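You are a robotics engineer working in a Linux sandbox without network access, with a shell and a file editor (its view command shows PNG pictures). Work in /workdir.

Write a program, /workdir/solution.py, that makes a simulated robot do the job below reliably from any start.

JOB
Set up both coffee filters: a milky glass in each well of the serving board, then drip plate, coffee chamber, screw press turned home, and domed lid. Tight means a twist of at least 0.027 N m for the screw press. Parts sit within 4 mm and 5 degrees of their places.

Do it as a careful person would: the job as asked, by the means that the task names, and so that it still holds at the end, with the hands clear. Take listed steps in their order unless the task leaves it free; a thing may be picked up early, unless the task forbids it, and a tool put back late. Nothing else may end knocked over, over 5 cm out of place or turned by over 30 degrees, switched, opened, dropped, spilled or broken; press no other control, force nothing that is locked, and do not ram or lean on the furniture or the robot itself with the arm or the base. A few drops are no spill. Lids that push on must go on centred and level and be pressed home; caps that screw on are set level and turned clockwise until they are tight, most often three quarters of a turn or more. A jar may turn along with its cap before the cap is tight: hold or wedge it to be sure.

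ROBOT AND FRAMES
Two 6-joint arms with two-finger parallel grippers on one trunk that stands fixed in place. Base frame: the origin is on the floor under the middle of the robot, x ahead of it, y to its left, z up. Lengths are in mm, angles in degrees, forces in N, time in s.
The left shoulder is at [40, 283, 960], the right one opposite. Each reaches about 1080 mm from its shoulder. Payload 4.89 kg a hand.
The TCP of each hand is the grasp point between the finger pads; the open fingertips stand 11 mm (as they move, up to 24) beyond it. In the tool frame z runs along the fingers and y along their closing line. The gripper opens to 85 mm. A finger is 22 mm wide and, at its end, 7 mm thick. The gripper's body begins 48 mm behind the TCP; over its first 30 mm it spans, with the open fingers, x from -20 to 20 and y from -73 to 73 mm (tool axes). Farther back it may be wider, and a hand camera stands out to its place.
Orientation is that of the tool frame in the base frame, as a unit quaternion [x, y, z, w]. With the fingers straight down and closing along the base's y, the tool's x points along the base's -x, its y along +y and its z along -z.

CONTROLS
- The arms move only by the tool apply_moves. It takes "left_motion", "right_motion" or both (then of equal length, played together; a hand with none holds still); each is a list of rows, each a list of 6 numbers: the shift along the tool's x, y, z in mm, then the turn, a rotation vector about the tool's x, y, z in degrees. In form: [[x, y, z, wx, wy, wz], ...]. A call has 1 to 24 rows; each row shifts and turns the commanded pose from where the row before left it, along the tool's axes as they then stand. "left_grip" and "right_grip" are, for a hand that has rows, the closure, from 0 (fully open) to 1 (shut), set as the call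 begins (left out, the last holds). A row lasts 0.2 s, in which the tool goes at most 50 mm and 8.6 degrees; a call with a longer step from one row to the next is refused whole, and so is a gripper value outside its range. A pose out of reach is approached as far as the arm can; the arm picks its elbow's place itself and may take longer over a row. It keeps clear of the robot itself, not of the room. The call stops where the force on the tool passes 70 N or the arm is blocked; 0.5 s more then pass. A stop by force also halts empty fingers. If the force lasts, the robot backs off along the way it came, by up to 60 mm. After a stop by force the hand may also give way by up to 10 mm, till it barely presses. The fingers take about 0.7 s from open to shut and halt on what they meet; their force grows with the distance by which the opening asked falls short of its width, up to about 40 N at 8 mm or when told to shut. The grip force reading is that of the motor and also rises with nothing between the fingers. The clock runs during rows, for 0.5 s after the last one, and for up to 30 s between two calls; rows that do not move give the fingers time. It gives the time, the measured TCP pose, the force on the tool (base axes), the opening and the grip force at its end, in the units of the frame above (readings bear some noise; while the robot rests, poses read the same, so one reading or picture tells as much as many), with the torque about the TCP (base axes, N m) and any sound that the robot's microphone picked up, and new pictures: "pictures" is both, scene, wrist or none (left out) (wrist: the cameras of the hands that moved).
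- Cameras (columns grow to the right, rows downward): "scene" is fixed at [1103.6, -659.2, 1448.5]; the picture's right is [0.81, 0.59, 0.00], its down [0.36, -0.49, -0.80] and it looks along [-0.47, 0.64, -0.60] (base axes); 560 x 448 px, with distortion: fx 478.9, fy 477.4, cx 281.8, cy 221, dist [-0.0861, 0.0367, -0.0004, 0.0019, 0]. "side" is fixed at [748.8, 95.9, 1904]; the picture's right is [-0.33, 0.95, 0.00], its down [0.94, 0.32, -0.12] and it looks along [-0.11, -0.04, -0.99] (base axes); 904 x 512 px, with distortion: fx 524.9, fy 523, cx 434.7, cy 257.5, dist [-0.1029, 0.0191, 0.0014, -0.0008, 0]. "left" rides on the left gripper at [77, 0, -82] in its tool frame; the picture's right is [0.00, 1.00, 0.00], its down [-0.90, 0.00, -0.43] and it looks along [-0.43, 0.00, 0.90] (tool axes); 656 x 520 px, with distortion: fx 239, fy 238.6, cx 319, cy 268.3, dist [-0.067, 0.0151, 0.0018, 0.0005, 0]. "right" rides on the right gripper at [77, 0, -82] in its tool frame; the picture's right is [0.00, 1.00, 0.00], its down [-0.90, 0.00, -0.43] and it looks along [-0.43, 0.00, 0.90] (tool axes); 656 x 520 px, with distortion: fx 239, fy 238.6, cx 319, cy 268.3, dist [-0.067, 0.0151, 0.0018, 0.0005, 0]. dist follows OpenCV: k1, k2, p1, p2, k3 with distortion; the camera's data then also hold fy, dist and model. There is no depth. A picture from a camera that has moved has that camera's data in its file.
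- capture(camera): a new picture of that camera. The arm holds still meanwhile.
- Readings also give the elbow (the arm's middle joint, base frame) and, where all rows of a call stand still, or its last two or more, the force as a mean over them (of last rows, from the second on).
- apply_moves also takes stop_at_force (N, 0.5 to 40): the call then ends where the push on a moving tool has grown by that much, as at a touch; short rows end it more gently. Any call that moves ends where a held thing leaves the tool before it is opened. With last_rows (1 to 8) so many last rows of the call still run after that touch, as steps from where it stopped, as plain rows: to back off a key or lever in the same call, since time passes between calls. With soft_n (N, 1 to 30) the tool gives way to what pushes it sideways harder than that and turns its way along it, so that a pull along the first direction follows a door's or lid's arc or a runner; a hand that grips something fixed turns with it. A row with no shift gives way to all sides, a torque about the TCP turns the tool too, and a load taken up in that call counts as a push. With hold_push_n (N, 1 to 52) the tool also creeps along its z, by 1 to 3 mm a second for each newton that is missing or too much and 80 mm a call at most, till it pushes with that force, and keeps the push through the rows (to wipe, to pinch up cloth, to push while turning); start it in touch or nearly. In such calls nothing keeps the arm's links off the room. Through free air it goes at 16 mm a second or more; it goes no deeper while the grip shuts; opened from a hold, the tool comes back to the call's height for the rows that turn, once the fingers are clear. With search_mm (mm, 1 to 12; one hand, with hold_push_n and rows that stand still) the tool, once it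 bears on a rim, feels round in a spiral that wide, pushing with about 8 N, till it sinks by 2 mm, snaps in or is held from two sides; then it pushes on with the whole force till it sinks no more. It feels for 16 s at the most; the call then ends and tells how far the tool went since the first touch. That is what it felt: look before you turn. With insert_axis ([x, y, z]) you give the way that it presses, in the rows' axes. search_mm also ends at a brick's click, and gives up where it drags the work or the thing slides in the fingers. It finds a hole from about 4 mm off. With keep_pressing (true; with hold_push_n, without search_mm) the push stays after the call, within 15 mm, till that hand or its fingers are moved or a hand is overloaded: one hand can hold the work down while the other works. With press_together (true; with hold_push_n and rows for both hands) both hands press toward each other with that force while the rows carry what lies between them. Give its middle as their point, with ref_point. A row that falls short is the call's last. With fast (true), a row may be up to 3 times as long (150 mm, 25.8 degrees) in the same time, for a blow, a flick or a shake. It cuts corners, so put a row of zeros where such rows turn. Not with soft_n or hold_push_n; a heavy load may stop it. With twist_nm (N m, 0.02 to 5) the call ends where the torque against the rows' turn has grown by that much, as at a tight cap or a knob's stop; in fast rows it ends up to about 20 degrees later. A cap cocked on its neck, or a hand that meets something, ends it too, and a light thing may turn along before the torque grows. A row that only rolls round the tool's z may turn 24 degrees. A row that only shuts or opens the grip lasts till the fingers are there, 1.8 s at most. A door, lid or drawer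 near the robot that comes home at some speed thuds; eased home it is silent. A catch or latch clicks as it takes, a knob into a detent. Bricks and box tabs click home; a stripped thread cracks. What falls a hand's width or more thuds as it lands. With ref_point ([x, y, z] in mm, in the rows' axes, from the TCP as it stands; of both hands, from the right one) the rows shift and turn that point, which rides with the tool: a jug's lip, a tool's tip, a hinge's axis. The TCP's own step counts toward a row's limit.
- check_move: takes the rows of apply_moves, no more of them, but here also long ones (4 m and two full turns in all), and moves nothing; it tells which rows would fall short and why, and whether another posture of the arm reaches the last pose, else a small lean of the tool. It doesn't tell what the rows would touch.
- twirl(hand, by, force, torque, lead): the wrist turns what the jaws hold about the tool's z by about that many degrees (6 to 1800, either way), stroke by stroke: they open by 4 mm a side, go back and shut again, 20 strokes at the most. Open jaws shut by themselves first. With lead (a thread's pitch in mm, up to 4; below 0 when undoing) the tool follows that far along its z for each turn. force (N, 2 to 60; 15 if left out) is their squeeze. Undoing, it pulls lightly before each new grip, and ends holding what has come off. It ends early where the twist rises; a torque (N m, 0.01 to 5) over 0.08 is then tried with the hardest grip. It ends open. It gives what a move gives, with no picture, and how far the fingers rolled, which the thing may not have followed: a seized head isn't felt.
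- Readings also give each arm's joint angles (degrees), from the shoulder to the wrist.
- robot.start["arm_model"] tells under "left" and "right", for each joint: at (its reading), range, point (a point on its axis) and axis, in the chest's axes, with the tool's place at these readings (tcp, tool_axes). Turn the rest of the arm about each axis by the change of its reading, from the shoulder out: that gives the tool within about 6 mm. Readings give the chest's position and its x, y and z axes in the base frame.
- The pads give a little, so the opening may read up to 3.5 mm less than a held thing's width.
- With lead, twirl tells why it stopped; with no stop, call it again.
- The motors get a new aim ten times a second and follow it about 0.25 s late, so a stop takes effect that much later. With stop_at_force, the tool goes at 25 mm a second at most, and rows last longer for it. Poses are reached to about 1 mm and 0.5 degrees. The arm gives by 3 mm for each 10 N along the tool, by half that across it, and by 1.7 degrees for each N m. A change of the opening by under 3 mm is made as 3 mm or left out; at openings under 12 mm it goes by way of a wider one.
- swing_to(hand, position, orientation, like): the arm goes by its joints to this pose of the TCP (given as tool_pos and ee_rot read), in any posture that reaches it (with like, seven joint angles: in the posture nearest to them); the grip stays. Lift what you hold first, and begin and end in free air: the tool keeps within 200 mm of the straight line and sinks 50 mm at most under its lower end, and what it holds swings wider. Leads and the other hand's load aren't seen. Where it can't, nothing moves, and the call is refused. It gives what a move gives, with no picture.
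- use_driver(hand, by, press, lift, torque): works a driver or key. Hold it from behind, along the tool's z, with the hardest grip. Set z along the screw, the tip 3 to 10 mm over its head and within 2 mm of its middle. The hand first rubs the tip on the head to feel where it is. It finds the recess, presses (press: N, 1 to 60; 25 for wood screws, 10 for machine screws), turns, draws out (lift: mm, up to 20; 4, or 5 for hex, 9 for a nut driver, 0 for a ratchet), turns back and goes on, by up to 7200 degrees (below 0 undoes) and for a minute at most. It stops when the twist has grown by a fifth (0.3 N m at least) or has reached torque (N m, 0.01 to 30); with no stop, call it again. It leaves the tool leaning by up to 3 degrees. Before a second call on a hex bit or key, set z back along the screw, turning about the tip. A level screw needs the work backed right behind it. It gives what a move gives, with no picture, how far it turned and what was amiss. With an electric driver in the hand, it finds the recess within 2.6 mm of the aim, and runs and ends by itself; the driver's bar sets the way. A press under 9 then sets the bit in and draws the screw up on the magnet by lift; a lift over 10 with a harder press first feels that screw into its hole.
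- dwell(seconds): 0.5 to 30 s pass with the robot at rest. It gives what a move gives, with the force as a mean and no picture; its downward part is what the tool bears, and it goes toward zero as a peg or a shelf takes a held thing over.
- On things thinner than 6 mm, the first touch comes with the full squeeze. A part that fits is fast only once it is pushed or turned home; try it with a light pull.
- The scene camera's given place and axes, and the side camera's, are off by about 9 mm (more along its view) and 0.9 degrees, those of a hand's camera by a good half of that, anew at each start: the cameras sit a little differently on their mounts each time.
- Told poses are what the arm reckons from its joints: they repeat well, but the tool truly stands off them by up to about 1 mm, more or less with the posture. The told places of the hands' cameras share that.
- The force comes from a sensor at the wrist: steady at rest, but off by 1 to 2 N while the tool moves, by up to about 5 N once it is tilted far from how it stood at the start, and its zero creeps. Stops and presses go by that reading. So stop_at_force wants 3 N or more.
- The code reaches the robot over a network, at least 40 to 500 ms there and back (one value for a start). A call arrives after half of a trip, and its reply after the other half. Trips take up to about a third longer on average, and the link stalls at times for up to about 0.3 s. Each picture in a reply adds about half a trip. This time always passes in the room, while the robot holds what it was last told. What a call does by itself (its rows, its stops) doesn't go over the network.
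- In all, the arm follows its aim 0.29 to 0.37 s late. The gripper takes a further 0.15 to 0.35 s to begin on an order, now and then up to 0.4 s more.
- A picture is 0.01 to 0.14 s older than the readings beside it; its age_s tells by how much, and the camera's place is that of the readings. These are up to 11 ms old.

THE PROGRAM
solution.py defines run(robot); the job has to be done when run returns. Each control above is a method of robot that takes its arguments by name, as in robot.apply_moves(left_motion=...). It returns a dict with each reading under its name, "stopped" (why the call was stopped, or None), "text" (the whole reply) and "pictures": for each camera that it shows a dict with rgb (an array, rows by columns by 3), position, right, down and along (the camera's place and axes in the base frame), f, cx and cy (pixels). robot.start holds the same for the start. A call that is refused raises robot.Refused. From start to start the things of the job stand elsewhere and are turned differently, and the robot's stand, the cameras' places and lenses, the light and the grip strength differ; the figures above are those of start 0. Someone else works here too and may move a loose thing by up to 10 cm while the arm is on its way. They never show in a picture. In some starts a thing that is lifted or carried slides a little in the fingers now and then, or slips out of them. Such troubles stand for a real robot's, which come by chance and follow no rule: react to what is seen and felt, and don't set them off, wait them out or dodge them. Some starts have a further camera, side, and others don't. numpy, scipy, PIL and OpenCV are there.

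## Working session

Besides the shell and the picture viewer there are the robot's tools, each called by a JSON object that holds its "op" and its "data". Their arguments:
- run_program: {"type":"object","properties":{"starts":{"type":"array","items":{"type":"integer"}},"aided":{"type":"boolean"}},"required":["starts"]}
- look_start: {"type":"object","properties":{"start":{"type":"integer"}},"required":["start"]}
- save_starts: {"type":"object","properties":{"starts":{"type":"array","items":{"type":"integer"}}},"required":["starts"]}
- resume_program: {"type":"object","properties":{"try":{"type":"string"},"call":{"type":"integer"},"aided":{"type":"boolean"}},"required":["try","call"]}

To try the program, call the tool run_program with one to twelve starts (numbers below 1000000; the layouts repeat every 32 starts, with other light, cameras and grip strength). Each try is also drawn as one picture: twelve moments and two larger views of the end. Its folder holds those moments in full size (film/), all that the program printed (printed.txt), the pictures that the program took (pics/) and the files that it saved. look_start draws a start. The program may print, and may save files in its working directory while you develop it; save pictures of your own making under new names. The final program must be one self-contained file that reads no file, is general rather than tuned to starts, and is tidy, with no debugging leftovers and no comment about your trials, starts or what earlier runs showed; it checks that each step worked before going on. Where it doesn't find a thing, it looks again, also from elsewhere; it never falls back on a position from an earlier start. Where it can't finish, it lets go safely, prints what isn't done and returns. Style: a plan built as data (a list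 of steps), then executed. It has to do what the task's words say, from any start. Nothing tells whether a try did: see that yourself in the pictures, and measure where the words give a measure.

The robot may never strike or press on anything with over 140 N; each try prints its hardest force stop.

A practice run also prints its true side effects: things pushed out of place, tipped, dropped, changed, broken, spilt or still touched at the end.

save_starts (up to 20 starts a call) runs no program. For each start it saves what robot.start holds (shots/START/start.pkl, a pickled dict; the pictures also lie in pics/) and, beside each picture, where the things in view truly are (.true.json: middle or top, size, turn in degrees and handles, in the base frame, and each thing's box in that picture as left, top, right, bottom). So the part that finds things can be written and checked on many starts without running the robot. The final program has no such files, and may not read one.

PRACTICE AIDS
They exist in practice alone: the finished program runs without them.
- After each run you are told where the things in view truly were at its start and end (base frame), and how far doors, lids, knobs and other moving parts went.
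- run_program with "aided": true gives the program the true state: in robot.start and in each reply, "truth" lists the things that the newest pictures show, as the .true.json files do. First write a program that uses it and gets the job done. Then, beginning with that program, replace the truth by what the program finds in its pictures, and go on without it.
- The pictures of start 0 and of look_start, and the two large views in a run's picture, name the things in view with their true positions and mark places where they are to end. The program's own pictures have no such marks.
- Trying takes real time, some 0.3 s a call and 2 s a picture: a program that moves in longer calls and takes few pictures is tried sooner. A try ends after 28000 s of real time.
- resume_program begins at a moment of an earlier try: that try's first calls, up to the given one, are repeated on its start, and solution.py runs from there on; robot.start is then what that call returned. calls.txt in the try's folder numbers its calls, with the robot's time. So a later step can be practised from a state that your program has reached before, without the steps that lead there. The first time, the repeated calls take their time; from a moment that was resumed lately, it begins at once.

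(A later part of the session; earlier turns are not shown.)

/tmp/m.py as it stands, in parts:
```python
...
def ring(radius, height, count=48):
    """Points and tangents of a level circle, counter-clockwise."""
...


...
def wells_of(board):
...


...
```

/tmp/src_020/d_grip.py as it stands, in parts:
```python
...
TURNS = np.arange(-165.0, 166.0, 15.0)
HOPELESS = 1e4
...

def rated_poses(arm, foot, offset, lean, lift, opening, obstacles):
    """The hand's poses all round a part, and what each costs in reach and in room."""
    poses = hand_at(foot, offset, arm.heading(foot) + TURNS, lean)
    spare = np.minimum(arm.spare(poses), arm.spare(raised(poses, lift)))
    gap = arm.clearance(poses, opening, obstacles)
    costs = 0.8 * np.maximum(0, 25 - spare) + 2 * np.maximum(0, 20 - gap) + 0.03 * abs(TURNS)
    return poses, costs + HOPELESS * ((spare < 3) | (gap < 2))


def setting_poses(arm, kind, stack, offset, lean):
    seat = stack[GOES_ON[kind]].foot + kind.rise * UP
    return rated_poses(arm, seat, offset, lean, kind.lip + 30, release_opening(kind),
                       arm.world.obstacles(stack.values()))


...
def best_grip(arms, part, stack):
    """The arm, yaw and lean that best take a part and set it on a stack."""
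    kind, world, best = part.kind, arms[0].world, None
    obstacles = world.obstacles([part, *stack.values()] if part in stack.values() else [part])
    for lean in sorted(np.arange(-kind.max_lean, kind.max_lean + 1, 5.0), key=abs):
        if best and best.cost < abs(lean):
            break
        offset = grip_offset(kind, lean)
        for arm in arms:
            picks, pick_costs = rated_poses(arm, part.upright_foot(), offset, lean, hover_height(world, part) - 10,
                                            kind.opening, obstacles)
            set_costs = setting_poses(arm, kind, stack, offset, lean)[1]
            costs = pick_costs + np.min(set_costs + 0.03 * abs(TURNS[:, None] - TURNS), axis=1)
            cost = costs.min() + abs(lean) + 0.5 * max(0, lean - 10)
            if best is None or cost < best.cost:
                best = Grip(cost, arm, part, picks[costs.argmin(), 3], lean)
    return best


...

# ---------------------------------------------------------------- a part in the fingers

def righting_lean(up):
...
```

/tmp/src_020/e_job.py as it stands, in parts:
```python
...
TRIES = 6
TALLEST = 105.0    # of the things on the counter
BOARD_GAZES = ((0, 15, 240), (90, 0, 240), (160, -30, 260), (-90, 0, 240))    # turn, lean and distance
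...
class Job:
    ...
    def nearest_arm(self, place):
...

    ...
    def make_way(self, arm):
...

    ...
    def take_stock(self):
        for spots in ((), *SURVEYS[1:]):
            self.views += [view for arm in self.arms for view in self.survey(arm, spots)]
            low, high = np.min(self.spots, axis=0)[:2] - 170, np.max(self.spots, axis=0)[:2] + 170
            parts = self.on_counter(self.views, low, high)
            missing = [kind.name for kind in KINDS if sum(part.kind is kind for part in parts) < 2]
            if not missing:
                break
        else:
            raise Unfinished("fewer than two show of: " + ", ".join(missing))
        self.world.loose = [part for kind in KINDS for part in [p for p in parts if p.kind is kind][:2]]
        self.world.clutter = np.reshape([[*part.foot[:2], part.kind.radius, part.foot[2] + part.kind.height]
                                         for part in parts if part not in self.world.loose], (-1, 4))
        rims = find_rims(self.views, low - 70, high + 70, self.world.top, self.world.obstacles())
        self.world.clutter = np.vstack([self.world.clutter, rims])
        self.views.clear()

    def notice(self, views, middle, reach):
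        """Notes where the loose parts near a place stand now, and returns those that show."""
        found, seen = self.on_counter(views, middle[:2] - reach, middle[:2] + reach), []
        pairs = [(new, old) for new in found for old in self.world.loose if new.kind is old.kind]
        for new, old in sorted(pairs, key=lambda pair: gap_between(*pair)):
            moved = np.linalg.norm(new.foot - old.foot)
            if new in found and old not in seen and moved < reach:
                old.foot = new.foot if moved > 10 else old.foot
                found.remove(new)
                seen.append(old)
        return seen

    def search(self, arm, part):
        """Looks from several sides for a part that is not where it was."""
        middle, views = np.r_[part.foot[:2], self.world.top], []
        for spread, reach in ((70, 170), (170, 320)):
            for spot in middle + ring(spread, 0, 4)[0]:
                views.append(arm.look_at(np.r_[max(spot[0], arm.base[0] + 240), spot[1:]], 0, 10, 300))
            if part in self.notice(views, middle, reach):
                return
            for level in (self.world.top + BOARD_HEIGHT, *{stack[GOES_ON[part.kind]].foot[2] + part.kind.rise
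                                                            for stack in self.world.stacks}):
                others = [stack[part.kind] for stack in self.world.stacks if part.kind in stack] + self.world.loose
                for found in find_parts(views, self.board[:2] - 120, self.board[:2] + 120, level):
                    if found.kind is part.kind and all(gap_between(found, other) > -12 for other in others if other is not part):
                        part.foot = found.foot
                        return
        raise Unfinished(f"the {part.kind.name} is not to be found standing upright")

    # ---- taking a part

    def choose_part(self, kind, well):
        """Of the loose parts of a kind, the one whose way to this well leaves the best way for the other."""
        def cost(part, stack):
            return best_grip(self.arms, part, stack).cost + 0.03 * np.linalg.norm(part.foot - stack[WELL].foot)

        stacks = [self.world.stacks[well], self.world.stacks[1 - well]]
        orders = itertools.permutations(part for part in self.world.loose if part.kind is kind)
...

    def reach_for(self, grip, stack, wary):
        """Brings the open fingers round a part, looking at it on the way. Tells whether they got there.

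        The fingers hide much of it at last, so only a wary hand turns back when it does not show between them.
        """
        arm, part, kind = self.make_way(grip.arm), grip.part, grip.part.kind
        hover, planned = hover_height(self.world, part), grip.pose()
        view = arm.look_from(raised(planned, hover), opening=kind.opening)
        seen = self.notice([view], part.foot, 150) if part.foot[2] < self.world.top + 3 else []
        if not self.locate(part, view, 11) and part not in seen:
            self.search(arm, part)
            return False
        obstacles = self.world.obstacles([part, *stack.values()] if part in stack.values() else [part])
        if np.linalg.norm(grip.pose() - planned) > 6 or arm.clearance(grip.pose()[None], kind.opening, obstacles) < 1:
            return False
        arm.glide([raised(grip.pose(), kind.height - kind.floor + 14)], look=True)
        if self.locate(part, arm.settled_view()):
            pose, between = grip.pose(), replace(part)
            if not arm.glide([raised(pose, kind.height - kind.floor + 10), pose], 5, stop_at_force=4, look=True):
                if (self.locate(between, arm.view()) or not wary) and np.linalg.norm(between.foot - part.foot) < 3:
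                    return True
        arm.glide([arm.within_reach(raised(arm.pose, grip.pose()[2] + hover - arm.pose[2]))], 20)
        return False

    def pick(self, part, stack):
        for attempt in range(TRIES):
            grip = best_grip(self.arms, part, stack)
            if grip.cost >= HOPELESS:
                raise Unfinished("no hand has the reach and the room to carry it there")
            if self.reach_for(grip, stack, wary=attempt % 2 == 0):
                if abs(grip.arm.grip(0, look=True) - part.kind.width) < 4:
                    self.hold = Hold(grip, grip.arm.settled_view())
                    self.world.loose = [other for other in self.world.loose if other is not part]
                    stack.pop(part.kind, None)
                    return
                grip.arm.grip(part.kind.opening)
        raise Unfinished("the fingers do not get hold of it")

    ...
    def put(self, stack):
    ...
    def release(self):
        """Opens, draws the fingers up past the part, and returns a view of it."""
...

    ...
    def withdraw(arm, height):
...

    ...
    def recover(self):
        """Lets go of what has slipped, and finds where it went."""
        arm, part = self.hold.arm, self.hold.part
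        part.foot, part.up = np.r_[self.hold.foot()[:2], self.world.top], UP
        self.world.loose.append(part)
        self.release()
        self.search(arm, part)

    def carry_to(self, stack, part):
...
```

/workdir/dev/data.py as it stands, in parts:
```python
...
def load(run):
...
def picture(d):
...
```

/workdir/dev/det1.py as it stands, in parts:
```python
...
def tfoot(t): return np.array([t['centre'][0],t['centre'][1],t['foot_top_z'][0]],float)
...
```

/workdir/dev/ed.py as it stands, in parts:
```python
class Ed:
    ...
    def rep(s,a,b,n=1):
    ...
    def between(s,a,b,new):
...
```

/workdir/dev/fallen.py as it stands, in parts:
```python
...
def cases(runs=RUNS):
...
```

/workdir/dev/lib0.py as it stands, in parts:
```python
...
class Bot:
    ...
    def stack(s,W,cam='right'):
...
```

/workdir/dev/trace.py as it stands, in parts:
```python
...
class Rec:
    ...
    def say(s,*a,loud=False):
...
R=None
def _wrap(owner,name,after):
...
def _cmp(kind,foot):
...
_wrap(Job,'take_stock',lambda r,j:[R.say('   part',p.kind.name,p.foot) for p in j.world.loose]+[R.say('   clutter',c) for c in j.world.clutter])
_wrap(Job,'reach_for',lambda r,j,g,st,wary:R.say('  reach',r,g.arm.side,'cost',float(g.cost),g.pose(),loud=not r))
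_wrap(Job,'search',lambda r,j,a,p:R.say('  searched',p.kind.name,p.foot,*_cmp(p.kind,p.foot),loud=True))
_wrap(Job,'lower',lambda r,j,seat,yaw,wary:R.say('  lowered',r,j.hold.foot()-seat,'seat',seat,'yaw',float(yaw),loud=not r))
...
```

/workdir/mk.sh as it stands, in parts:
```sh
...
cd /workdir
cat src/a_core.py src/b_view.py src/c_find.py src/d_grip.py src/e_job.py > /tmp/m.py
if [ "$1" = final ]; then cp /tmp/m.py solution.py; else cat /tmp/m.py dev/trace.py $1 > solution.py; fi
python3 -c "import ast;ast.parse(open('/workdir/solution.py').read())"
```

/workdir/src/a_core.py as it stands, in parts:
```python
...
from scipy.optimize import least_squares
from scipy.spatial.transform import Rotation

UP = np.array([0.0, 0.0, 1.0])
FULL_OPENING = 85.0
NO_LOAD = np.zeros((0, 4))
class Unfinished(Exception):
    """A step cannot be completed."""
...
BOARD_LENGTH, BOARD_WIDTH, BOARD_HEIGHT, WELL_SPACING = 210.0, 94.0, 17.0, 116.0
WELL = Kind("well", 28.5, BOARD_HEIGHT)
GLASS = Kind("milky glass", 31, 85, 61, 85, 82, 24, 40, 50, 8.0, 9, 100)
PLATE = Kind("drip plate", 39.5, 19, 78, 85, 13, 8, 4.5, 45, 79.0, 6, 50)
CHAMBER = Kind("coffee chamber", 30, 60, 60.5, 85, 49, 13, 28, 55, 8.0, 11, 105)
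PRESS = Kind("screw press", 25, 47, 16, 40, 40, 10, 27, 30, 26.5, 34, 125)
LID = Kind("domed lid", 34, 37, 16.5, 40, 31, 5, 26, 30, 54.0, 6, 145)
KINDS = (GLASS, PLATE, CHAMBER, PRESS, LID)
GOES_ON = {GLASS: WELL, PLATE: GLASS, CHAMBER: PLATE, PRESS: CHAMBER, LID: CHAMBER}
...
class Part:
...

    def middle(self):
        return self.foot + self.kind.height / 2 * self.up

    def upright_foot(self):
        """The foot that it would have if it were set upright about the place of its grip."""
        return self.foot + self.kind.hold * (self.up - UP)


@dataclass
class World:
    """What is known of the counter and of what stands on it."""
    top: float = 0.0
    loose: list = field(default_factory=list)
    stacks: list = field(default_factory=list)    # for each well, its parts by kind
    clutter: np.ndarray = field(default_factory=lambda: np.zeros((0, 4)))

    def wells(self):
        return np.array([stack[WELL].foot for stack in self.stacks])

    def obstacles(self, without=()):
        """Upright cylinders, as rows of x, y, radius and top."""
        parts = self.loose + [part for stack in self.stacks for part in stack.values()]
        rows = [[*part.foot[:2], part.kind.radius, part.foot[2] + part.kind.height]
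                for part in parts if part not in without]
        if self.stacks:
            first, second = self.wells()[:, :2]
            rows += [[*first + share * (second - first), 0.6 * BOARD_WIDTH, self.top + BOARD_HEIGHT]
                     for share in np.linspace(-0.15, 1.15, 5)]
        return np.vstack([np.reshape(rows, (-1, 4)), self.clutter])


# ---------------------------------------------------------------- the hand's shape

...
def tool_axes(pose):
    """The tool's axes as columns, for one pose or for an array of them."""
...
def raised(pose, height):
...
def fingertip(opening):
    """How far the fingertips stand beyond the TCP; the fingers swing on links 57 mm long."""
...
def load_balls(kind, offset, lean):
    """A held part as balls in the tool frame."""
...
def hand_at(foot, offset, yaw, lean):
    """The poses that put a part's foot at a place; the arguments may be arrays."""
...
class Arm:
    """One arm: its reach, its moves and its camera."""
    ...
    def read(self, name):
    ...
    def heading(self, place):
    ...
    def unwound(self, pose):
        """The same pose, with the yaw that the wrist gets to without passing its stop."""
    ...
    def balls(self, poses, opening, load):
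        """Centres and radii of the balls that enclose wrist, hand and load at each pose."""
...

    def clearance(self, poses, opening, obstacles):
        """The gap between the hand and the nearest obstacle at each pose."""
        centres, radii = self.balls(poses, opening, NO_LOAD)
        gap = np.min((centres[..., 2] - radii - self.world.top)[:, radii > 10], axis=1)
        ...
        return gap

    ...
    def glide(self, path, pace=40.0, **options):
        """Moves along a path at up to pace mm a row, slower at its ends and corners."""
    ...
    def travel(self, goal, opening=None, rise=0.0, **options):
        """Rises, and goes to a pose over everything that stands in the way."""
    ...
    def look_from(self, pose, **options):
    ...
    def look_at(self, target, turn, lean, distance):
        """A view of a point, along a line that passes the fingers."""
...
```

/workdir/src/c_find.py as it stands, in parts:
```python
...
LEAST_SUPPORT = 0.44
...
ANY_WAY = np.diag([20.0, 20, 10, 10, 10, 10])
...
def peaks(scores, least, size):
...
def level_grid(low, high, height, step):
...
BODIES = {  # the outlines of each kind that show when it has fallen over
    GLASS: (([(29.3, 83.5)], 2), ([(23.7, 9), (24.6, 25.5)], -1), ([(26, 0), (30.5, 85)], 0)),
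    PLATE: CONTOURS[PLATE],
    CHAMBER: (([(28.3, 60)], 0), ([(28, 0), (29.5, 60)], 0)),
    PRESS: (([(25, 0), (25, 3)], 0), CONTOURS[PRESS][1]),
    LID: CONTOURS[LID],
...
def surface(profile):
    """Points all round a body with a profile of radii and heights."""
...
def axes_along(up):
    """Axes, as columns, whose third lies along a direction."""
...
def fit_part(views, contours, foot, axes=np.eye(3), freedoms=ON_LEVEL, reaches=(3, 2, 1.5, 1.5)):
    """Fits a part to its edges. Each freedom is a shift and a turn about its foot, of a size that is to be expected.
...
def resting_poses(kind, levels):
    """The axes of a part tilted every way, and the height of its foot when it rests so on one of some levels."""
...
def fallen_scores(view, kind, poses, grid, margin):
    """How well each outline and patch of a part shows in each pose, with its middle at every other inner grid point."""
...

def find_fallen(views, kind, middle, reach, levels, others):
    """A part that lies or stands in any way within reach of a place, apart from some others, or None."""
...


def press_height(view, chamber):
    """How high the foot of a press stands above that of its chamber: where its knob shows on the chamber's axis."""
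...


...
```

```bash
cd /workdir; cat > /tmp/e4.py <<'E'
import sys; sys.path[:0]=['dev']
from ed import Ed
with Ed('a_core.py') as e:
    e.between('''    def middle(self):''','''    def upright_foot''','''    def middle(self):
        return self.foot + self.kind.height / 2 * self.up

    def tilt(self):
        return np.degrees(np.arctan2(np.hypot(*self.up[:2]), self.up[2]))

    def bounds(self):
        """The upright cylinder around it: x, y, radius and top."""
        (x, y, z), half, sideways = self.middle(), self.kind.height / 2, np.hypot(*self.up[:2])
        return x, y, self.kind.radius + half * sideways, z + half * abs(self.up[2]) + self.kind.radius * sideways

''')
    e.between('''    def obstacles(self''','''# ---------------------------------------------------------------- the hand's shape''','''    def parts(self, without=()):
        stacked = [stack[kind] for stack in self.stacks for kind in KINDS if kind in stack]
        return [part for part in self.loose + stacked if part not in without]

    def things(self, without=()):
        """What stands on counter and board, as upright cylinders: rows of x, y, radius and top."""
        return np.vstack([np.reshape([part.bounds() for part in self.parts(without)], (-1, 4)), self.clutter])

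    def board(self):
        """The board, as such cylinders."""
        if not self.stacks:
            return np.zeros((0, 4))
        first, second = self.wells()
        along = (second - first) / np.linalg.norm(second - first)
        discs = [(a, 23.5, 26) for a in np.linspace(0, 81.5, 4)] + [(97, 39, 10)]
        centres = {(a * forth, b * left, radius) for a, b, radius in discs for forth in (-1, 1) for left in (-1, 1)}
        return np.array([[*((first + second) / 2 + a * along + b * np.cross(UP, along))[:2], radius,
                          self.top + BOARD_HEIGHT] for a, b, radius in centres])

    def obstacles(self, without=()):
        return np.vstack([self.things(without), self.board()])

    def around(self, part):
        """The obstacles to a hand that takes a part: all but the part and the stack that it stands on."""
        beneath = [stack for stack in self.stacks if np.linalg.norm((stack[WELL].foot - part.foot)[:2]) < 15]
        return self.obstacles([part] + [other for stack in beneath for other in stack.values()])


''')
    e.rep('''    clutter: np.ndarray = field(default_factory=lambda: np.zeros((0, 4)))
''','''    clutter: np.ndarray = field(default_factory=lambda: np.zeros((0, 4)))
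    places: list = field(default_factory=list)    # where the parts stood at first
''')
    e.rep('''    def clearance(self, poses, opening, obstacles):
        """The gap between the hand and the nearest obstacle at each pose."""
        centres, radii = self.balls(poses, opening, NO_LOAD)''','''    def clearance(self, poses, opening, obstacles, load=NO_LOAD):
        """The gap between the hand and the nearest obstacle at each pose."""
        centres, radii = self.balls(poses, opening, load)''')
with Ed('c_find.py') as e:
    e.between('def find_fallen(','def press_height','''def fit_any_way(views, part):
    """A part as it best fits some views, and how well it shows in them."""
    foot, axes, support = fit_part(views, BODIES[part.kind], part.foot, axes_along(part.up), ANY_WAY, (6, 4, 3, 2, 1.5))
    return Part(part.kind, foot, axes[:, 2]), support


def fallen_guesses(views, kind, middle, reach, levels):
    """Rough poses in which a part may lie or stand within reach of a place."""
    margin, poses = 30, list(resting_poses(kind, levels))
    grid = level_grid(middle[:2] - reach - 2 * margin, middle[:2] + reach + 2 * margin, min(levels), 2.0)
    scores = sum(np.array(list(fallen_scores(view, kind, poses, grid, margin)), np.float32) for view in views)
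    scores = np.mean(np.log(np.maximum(scores / len(views), 0.01)), axis=1)
    best, middles = scores.max(0), grid[margin:-margin:2, margin:-margin:2, :2]
    for i, j in sorted(peaks(best, -9, 3), key=lambda index: -best[index]):
        for axes, height in (poses[number] for number in np.argsort(-scores[:, i, j])[:4]):
            yield Part(kind, np.r_[middles[i, j] - kind.height / 2 * axes[:2, 2], height], axes[:, 2])


def find_fallen(views, guesses, others):
    """Up to two distinct poses, apart from some other parts, that the guesses lead to; the clearest first."""
    def apart(part, rest):
        return all(np.linalg.norm(part.middle() - other.middle()) > (35 if other.kind is part.kind else 15) for other in rest)

    fits = [fit_any_way(views, guess) for guess in itertools.islice((one for one in guesses if apart(one, others)), 50)]
    fits = [fit_any_way(views, part) for part, _ in sorted(fits, key=lambda fit: -fit[1])[:12]]
    found = []
    for part, support in sorted(fits, key=lambda fit: -fit[1]):
        if support > LEAST_SUPPORT and apart(part, others + found):
            found.append(part)
    return found[:2]


''')
with Ed('d_grip.py') as e:
    e.between('def rated_poses(','def setting_poses','''def pose_costs(arm, poses, lift, opening, obstacles, load=NO_LOAD):
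    """What each of some poses costs in reach, also when lifted, and in room."""
    spare = np.minimum(arm.spare(poses), arm.spare(raised(poses, lift)))
    gap = arm.clearance(poses, opening, obstacles, load)
    return 0.8 * np.maximum(0, 25 - spare) + 2 * np.maximum(0, 20 - gap) + HOPELESS * ((spare < 3) | (gap < 2))


def rated_poses(arm, foot, offset, lean, *conditions):
    """The hand's poses all round a part, and what each costs."""
    poses = hand_at(foot, offset, arm.heading(foot) + TURNS, lean)
    return poses, pose_costs(arm, poses, *conditions) + 0.03 * abs(TURNS)


''')
    e.rep('''    obstacles = world.obstacles([part, *stack.values()] if part in stack.values() else [part])
''','''    obstacles = world.around(part)
''')
    e.rep('''# ---------------------------------------------------------------- a part in the fingers
''','''# ---------------------------------------------------------------- standing a fallen part up

LEANS = np.arange(-55.0, 56.0, 5.0)
BODY_GRIPS = {  # the height of the grip, the width there, and the tilt from which the part rights itself
    GLASS: (65, 59, 10), PLATE: (15, 78, 25), CHAMBER: (38, 57, 15), PRESS: (40, 16, 20), LID: (5, 66, 35)}
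TURNOVER_LIFT = 60


@dataclass
class Turnover:
    """How an arm is to take a fallen part, and how to let it down again."""
    cost: float
    arm: Arm
    take: np.ndarray
    put: np.ndarray
    load: np.ndarray


def body_opening(kind):
    return min(FULL_OPENING, BODY_GRIPS[kind][1] + 20)


def body_offset(kind, lean):
    """The TCP of a hand at yaw 0 that holds a part by its body, seen from the place of that grip."""
    return tool_axes(np.r_[0, 0, 0, 0, lean])[:, 2] * (10 - fingertip(BODY_GRIPS[kind][1]))


def body_load(kind, upright_lean):
    return load_balls(kind, BODY_GRIPS[kind][0] * UP + body_offset(kind, upright_lean), upright_lean)


def body_takes(arm, part):
    """The poses that take a fallen part across its axis: the cost, the pose, and the part's tilt ahead of the hand."""
    kind, world, (height, width, _) = part.kind, arm.world, BODY_GRIPS[part.kind]
    ground = np.vstack([world.board(), [*part.foot[:2], 3000, world.top]])
    bearing, lifts = np.degrees(np.arctan2(part.up[1], part.up[0])), np.arange(0.0, 9.0, 2.0)
    for (yaw, pitch), lean in itertools.product(((bearing, part.tilt()), (bearing + 180, -part.tilt())), LEANS):
        pose = arm.unwound(hand_at(part.foot + height * part.up, body_offset(kind, lean), yaw, lean))
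        poses = np.array([raised(pose, lift) for lift in lifts])
        low = np.minimum(*(arm.clearance(poses, opening, ground) for opening in (width, body_opening(kind)))) < 1.5
        costs = pose_costs(arm, poses, TURNOVER_LIFT, body_opening(kind), world.things([part])) + 3 * lifts + HOPELESS * low
        if costs.min() < HOPELESS and abs(lean + pitch) <= 115:
            yield costs.min() + 0.01 * lean ** 2, poses[costs.argmin()], pitch


def free_spots(world, part):
    """Roomy spots on the counter, among the places where the parts stood, not far from a part."""
    places, obstacles = np.array(world.places), world.obstacles([part])
    grid = level_grid(places.min(0)[:2], places.max(0)[:2], world.top, 15).reshape(-1, 3)
    spots = np.vstack([places, np.r_[part.middle()[:2], world.top], grid[Delaunay(places[:, :2]).find_simplex(grid[:, :2]) >= 0]])
    room = np.min(np.linalg.norm(spots[:, None, :2] - obstacles[:, :2], axis=-1) - obstacles[:, 2], axis=1) - part.kind.radius
    chosen = []
    for number in np.argsort(0.08 * np.linalg.norm(spots - part.foot, axis=1) - np.minimum(room, 45)):
        if room[number] > 8 and all(np.linalg.norm(spots[number] - other) > 45 for other in chosen):
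            chosen.append(spots[number])
    return chosen[:12]


def best_turnover(arms, part, shunned):
    """The best way to stand a fallen part on a free spot, or else to lay it there so that it can be stood up."""
    kind, world, (height, _, rights_itself) = part.kind, arms[0].world, BODY_GRIPS[part.kind]
    spots, obstacles, ways = free_spots(world, part), world.obstacles([part]), []
    body = np.vstack([surface(profile) for profile, _ in BODIES[kind]]) - height * UP

    @functools.cache
    def puts(arm, lean, pitch):
        above = max(21, -np.min(body @ [-np.sin(np.radians(pitch)), 0, np.cos(np.radians(pitch))]))
        rated = [rated_poses(arm, spot + above * UP, body_offset(kind, lean), lean, TURNOVER_LIFT, body_opening(kind),
                             obstacles, body_load(kind, lean + pitch)) for spot in spots]
        return tuple(np.concatenate(column) for column in zip(*rated))

    for arm in arms if spots else ():
        for cost, take, pitch in body_takes(arm, part):
            cost += 150 * sum(np.linalg.norm(take - other) < 12 for other in shunned)
            upright_lean = take[4] + pitch
            options = [(*puts(arm, lean, 0), 0.01 * lean ** 2 + 15 * abs(upright_lean - lean) / rights_itself)
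                       for lean in LEANS if abs(upright_lean - lean) <= rights_itself]
            next_lean = -np.sign(pitch) * min(55, abs(pitch) / 2)
            options.append((*puts(arm, take[4], pitch), 300 + puts(arm, next_lean, pitch)[1]))
            for poses, costs, extra in options:
                costs = cost + costs + extra + 0.05 * np.linalg.norm(poses - take, axis=1)
                ways.append(Turnover(costs.min(), arm, take, poses[costs.argmin()], body_load(kind, upright_lean)))
    best = min(ways, key=lambda way: way.cost, default=None)
    if best is None or best.cost >= HOPELESS:
        raise Unfinished(f"the {kind.name} has fallen where no hand has the reach and the room to stand it up")
    return best


# ---------------------------------------------------------------- a part in the fingers
''')
with Ed('a_core.py') as e:
    e.rep('from scipy.spatial.transform','from scipy.spatial import Delaunay\nfrom scipy.spatial.transform')
with Ed('e_job.py') as e:
    e.rep('''        self.world.clutter = np.reshape([[*part.foot[:2], part.kind.radius, part.foot[2] + part.kind.height]
                                         for part in parts if part not in self.world.loose], (-1, 4))
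''','''        self.world.places = [part.foot for part in self.world.loose]
        self.world.clutter = np.reshape([part.bounds() for part in parts if part not in self.world.loose], (-1, 4))
''')
    e.rep('''                old.foot = new.foot if moved > 10 else old.foot
''','''                old.foot = new.foot if moved > 10 else old.foot
''')
    e.between('''    def search(self''','''    # ---- taking a part''','''    def confirm(self, part, guess):
        """Looks closely at a part's supposed pose. Tells whether it is there, and if so notes the pose."""
        arm = self.make_way(self.nearest_arm(guess.foot))
        found, support = fit_any_way([arm.look_at(guess.middle(), turn, 10, 220) for turn in (-35, 35)], guess)
        if support > 0.5:
            level = found.tilt() < 4 and abs(found.foot[2] - self.world.top) < 4
            part.foot, part.up = (np.r_[found.middle()[:2], self.world.top], UP) if level else (found.foot, found.up)
        return support > 0.5

    def search(self, part):
        """Looks from several sides for a part that is not where it was; it may have fallen over."""
        kind, top = part.kind, self.world.top
        last = np.r_[part.middle()[:2], top]
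        seats = [Part(kind, stack[GOES_ON[kind]].foot + kind.rise * UP) for stack in self.world.stacks
                 if np.linalg.norm(stack[WELL].foot - last) < 150]
        for middle in (last, *last + ring(220, 0, 6)[0]):
            arm = self.make_way(self.nearest_arm(middle))
            views = [arm.look_at(np.r_[max(spot[0], arm.base[0] + 240), spot[1:]], 0, 10, 300)
                     for spot in middle + ring(70, 0, 4)[0]]
            self.notice(views, middle, 170)
            guesses = itertools.chain(seats, fallen_guesses(views, kind, middle, 150, (top, top + BOARD_HEIGHT)))
            if any(self.confirm(part, guess) for guess in find_fallen(views, guesses, self.world.parts([part]))):
                return
        raise Unfinished(f"the {kind.name} is not to be found")

    def stand_up(self, part, shunned):
        """Takes a fallen part by its body, turns it and lets it down on a free spot; then looks how it stands."""
        way = best_turnover(self.arms, part, shunned)
        arm, opening = self.make_way(way.arm), body_opening(part.kind)
        shunned.append(way.take)
        arm.look_from(raised(way.take, TURNOVER_LIFT), opening=opening)
        arm.glide([way.take], 5, stop_at_force=4)
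        if arm.pose[2] - way.take[2] < 5 and abs(arm.grip(0) - BODY_GRIPS[part.kind][1]) < 7:
            self.world.loose.remove(part)
            arm.load = way.load
            if not arm.travel(raised(way.put, TURNOVER_LIFT), rise=TURNOVER_LIFT):
                arm.glide([raised(way.put, 25)], 12)
            arm.glide([raised(arm.pose, way.put[2] - 5 - arm.pose[2])], 3, stop_at_force=4)
            part.foot, part.up = np.r_[arm.pose[:2], self.world.top], UP
            self.world.loose.append(part)
            arm.load = NO_LOAD
        arm.grip(opening)
        self.withdraw(arm, TURNOVER_LIFT)
        self.search(part)

''')
    e.rep('''            self.search(arm, part)
            return False
        obstacles = self.world.obstacles([part, *stack.values()] if part in stack.values() else [part])
        if np.linalg.norm(grip.pose() - planned) > 6 or arm.clearance(grip.pose()[None], kind.opening, obstacles) < 1:
''','''            self.search(part)
            return False
        room = arm.clearance(grip.pose()[None], kind.opening, self.world.around(part))
        if np.linalg.norm(grip.pose() - planned) > 6 or room < 1 or part.tilt() > FALLEN:
''')
    e.rep('def reach_for(self, grip, stack, wary)','def reach_for(self, grip, wary)').rep('self.reach_for(grip, stack, wary','self.reach_for(grip, wary')
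    e.rep('''        for attempt in range(TRIES):
            grip = best_grip(self.arms, part, stack)
''','''        shunned = []
        for attempt in range(TRIES):
            while part.tilt() > FALLEN:
                if len(shunned) == TRIES:
                    raise Unfinished("it has fallen over and does not stay upright")
                self.stand_up(part, shunned)
            grip = best_grip(self.arms, part, stack)
''')
    e.rep('''                    self.world.loose = [other for other in self.world.loose if other is not part]
                    stack.pop(part.kind, None)
''','''                    self.world.loose.remove(part)
''')
    e.rep('''        self.release()
        self.search(arm, part)
''','''        self.release()
        self.search(part)
''')
    e.rep('''        arm, part = self.hold.arm, self.hold.part
        part.foot, part.up =''','''        part = self.hold.part
        part.foot, part.up =''')
    e.rep('''        for attempt in range(TRIES):
            self.pick(part, stack)
''','''        for attempt in range(TRIES):
            if part.kind in stack:
                self.world.loose.append(stack.pop(part.kind))
            self.pick(part, stack)
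''')
    e.rep('''TALLEST =''','''FALLEN = 12.0      # the tilt from which a part has to be stood up before it is taken
TALLEST =''')
s=open('dev/trace.py').read()
s=s.replace("lambda r,j,g,st,wary:R.say('  reach'","lambda r,j,g,wary:R.say('  reach'").replace("lambda r,j,a,p:R.say('  searched',p.kind.name,p.foot,*_cmp(p.kind,p.foot),loud=True))","""lambda r,j,p:R.say('  searched',p.kind.name,p.middle(),float(p.tilt()),*_cmp(p.kind,p.middle()-p.kind.height/2*UP),loud=True))
_wrap(None,'fit_any_way',lambda r,v,p:len(v)==2 and R.say('  confirm',p.kind.name,float(r[1]),r[0].middle(),float(r[0].tilt()),loud=r[1]<0.6))
_wrap(None,'best_turnover',lambda r,a,p,s:R.say('  turnover',r.arm.side,float(r.cost),r.take,r.put,loud=True))""")
open('dev/trace.py','w').write(s)
E
python3 /tmp/e4.py; ./mk.sh; cat > /tmp/q7.py <<'E'
import sys; sys.path[:0]=['/workdir/dev']
from fallen import *
class Rb: pass
for run,k,V,mid,t,others,b in cases():
    t0=time.time(); F=m.find_fallen(V,m.fallen_guesses(V,k,mid,150,(b[2],b[2]+17)),others); p=F[0]
    print(run,k.name,t['tilt'],'-> %.0f'%p.tilt(),p.middle()-t['centre'],'sup',['%.2f'%m.fit_any_way(V,f)[1] for f in F],'%.0fs'%(time.time()-t0),end=' ')
    L,P=load('runs/'+run); rb=Rb(); rb.start=dict(L[0]['reply'],pictures={q['cam']:picture(q) for q in P if q['n']==0})
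    w=m.World(top=b[2]); w.stacks=[{m.WELL:m.Part(m.WELL,x)} for x in m.wells_of(b)]
    T={}
    for q in P:
        if q['n']<20:
            for o in q['truth']: T[(o['name'],tuple(np.round(np.array(o['centre'][:2])/30)))]=o
    al=[m.Part(kk,tfoot(o)) for o in T.values() for kk in m.KINDS if o['name']==kk.name]
    w.places=[a.foot for a in al]; own=min([a for a in al if a.kind is k],key=lambda a:np.linalg.norm(a.foot-p.foot)); w.loose=[a for a in al if a is not own]+[p]
    w.clutter=np.array([[*o['centre'][:2],max(o['size'][:2])/2,o['foot_top_z'][1]] for o in T.values() if any(s in o['name'] for s in('bowl','lime plate','juice','dish'))])
    arms=[m.Arm(rb,s,w) for s in('left','right')]
    if p.tilt()>12:
        t0=time.time()
        try: y=m.best_turnover(arms,p,[]); print('\n     ',y.arm.side,'%.0f'%y.cost,np.round(y.take),np.round(y.put),'%.0fs'%(time.time()-t0))
        except m.Unfinished as e: print(e)
    else: print()
E
python3 /tmp/q7.py
```

```text
019_start9 milky glass 87 -> 87 [-0.37  0.64  0.04] sup ['0.77', '0.45'] 15s 
      left 343 [909.  46. 838. -51.  15.] [831. 228. 837. -94.  15.] 1s
021_start0 milky glass 87 -> 87 [ 0.35 -0.09 -0.75] sup ['0.59'] 16s 
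      left 97 [811. 209. 839. -90.  55.] [782. 186. 873. -52. -30.] 3s
021_start1 milky glass 87 -> 87 [ 2.02 -1.24 -0.54] sup ['0.62'] 15s 
      right 331 [ 849. -160.  839.   -0.    5.] [842. -78. 839. -90.   5.] 1s
021_start2 milky glass 87 -> 86 [ 1.75 -0.93 -1.96] sup ['0.77'] 15s 
      right 55 [ 880. -227.  836.  -90.  -40.] [ 852. -232.  871.  -26.   45.] 2s
021_start3 milky glass 87 -> 87 [ 0.07  0.58 -0.48] sup ['0.70'] 15s 
      left 46 [877. 207. 837.  90. -40.] [871. 178. 871.   8.  45.] 2s
022_start4 screw press 43 -> 42 [-0.77  0.72 -0.45] sup ['0.77', '0.45'] 10s 
      left 12 [776. 108. 858. -20.  20.] [736.  95. 854. -15. -20.] 4s
022_start4 coffee chamber 30 -> 30 [0.04 1.58 0.26] sup ['0.80', '0.50'] 11s 
      right 50 [ 817. -140.  857.   89.   -5.] [725. -88. 845.  76. -35.] 2s
022_start4 milky glass 87 -> 87 [-0.25  0.12 -0.88] sup ['0.73', '0.46'] 15s the milky glass has fallen where no hand has the reach and the room to stand it up
022_start5 screw press 109 -> 110 [ 0.25  0.82 -0.36] sup ['0.90', '0.59'] 11s 
      left 92 [ 765.   20.  826. -104.   40.] [ 765.    5.  848. -110.  -55.] 2s
022_start5 coffee chamber 0 -> 2 [-1.64  0.79 -1.14] sup ['0.72', '0.51'] 12s 
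022_start6 screw press 109 -> 110 [-0.66 -0.54 -1.49] sup ['0.82', '0.52'] 11s 
      right 87 [675. -28. 826. 160. -45.] [673.  -8. 850.  54.  45.] 3s
022_start6 coffee chamber 0 -> 1 [-1.6  -0.71 -0.85] sup ['0.76', '0.56'] 11s 
022_start6 drip plate 24 -> 24 [-0.72  0.36 -1.64] sup ['0.81'] 9s 
      right 23 [875. -68. 826.   1.   5.] [723. 106. 824. -46.  25.] 2s
022_start6 domed lid 103 -> 104 [-0.05 -0.58 -0.41] sup ['0.71', '0.56'] 11s 
      right 65 [ 760. -179.  839.   55.  -35.] [ 660. -197.  827.   23.   35.] 1s
022_start6 milky glass 87 -> 87 [-0.44 -1.4  -0.67] sup ['0.72'] 15s 
      left 46 [781. 115. 837.  13.  40.] [730. 108. 871.  30. -45.] 3s
```

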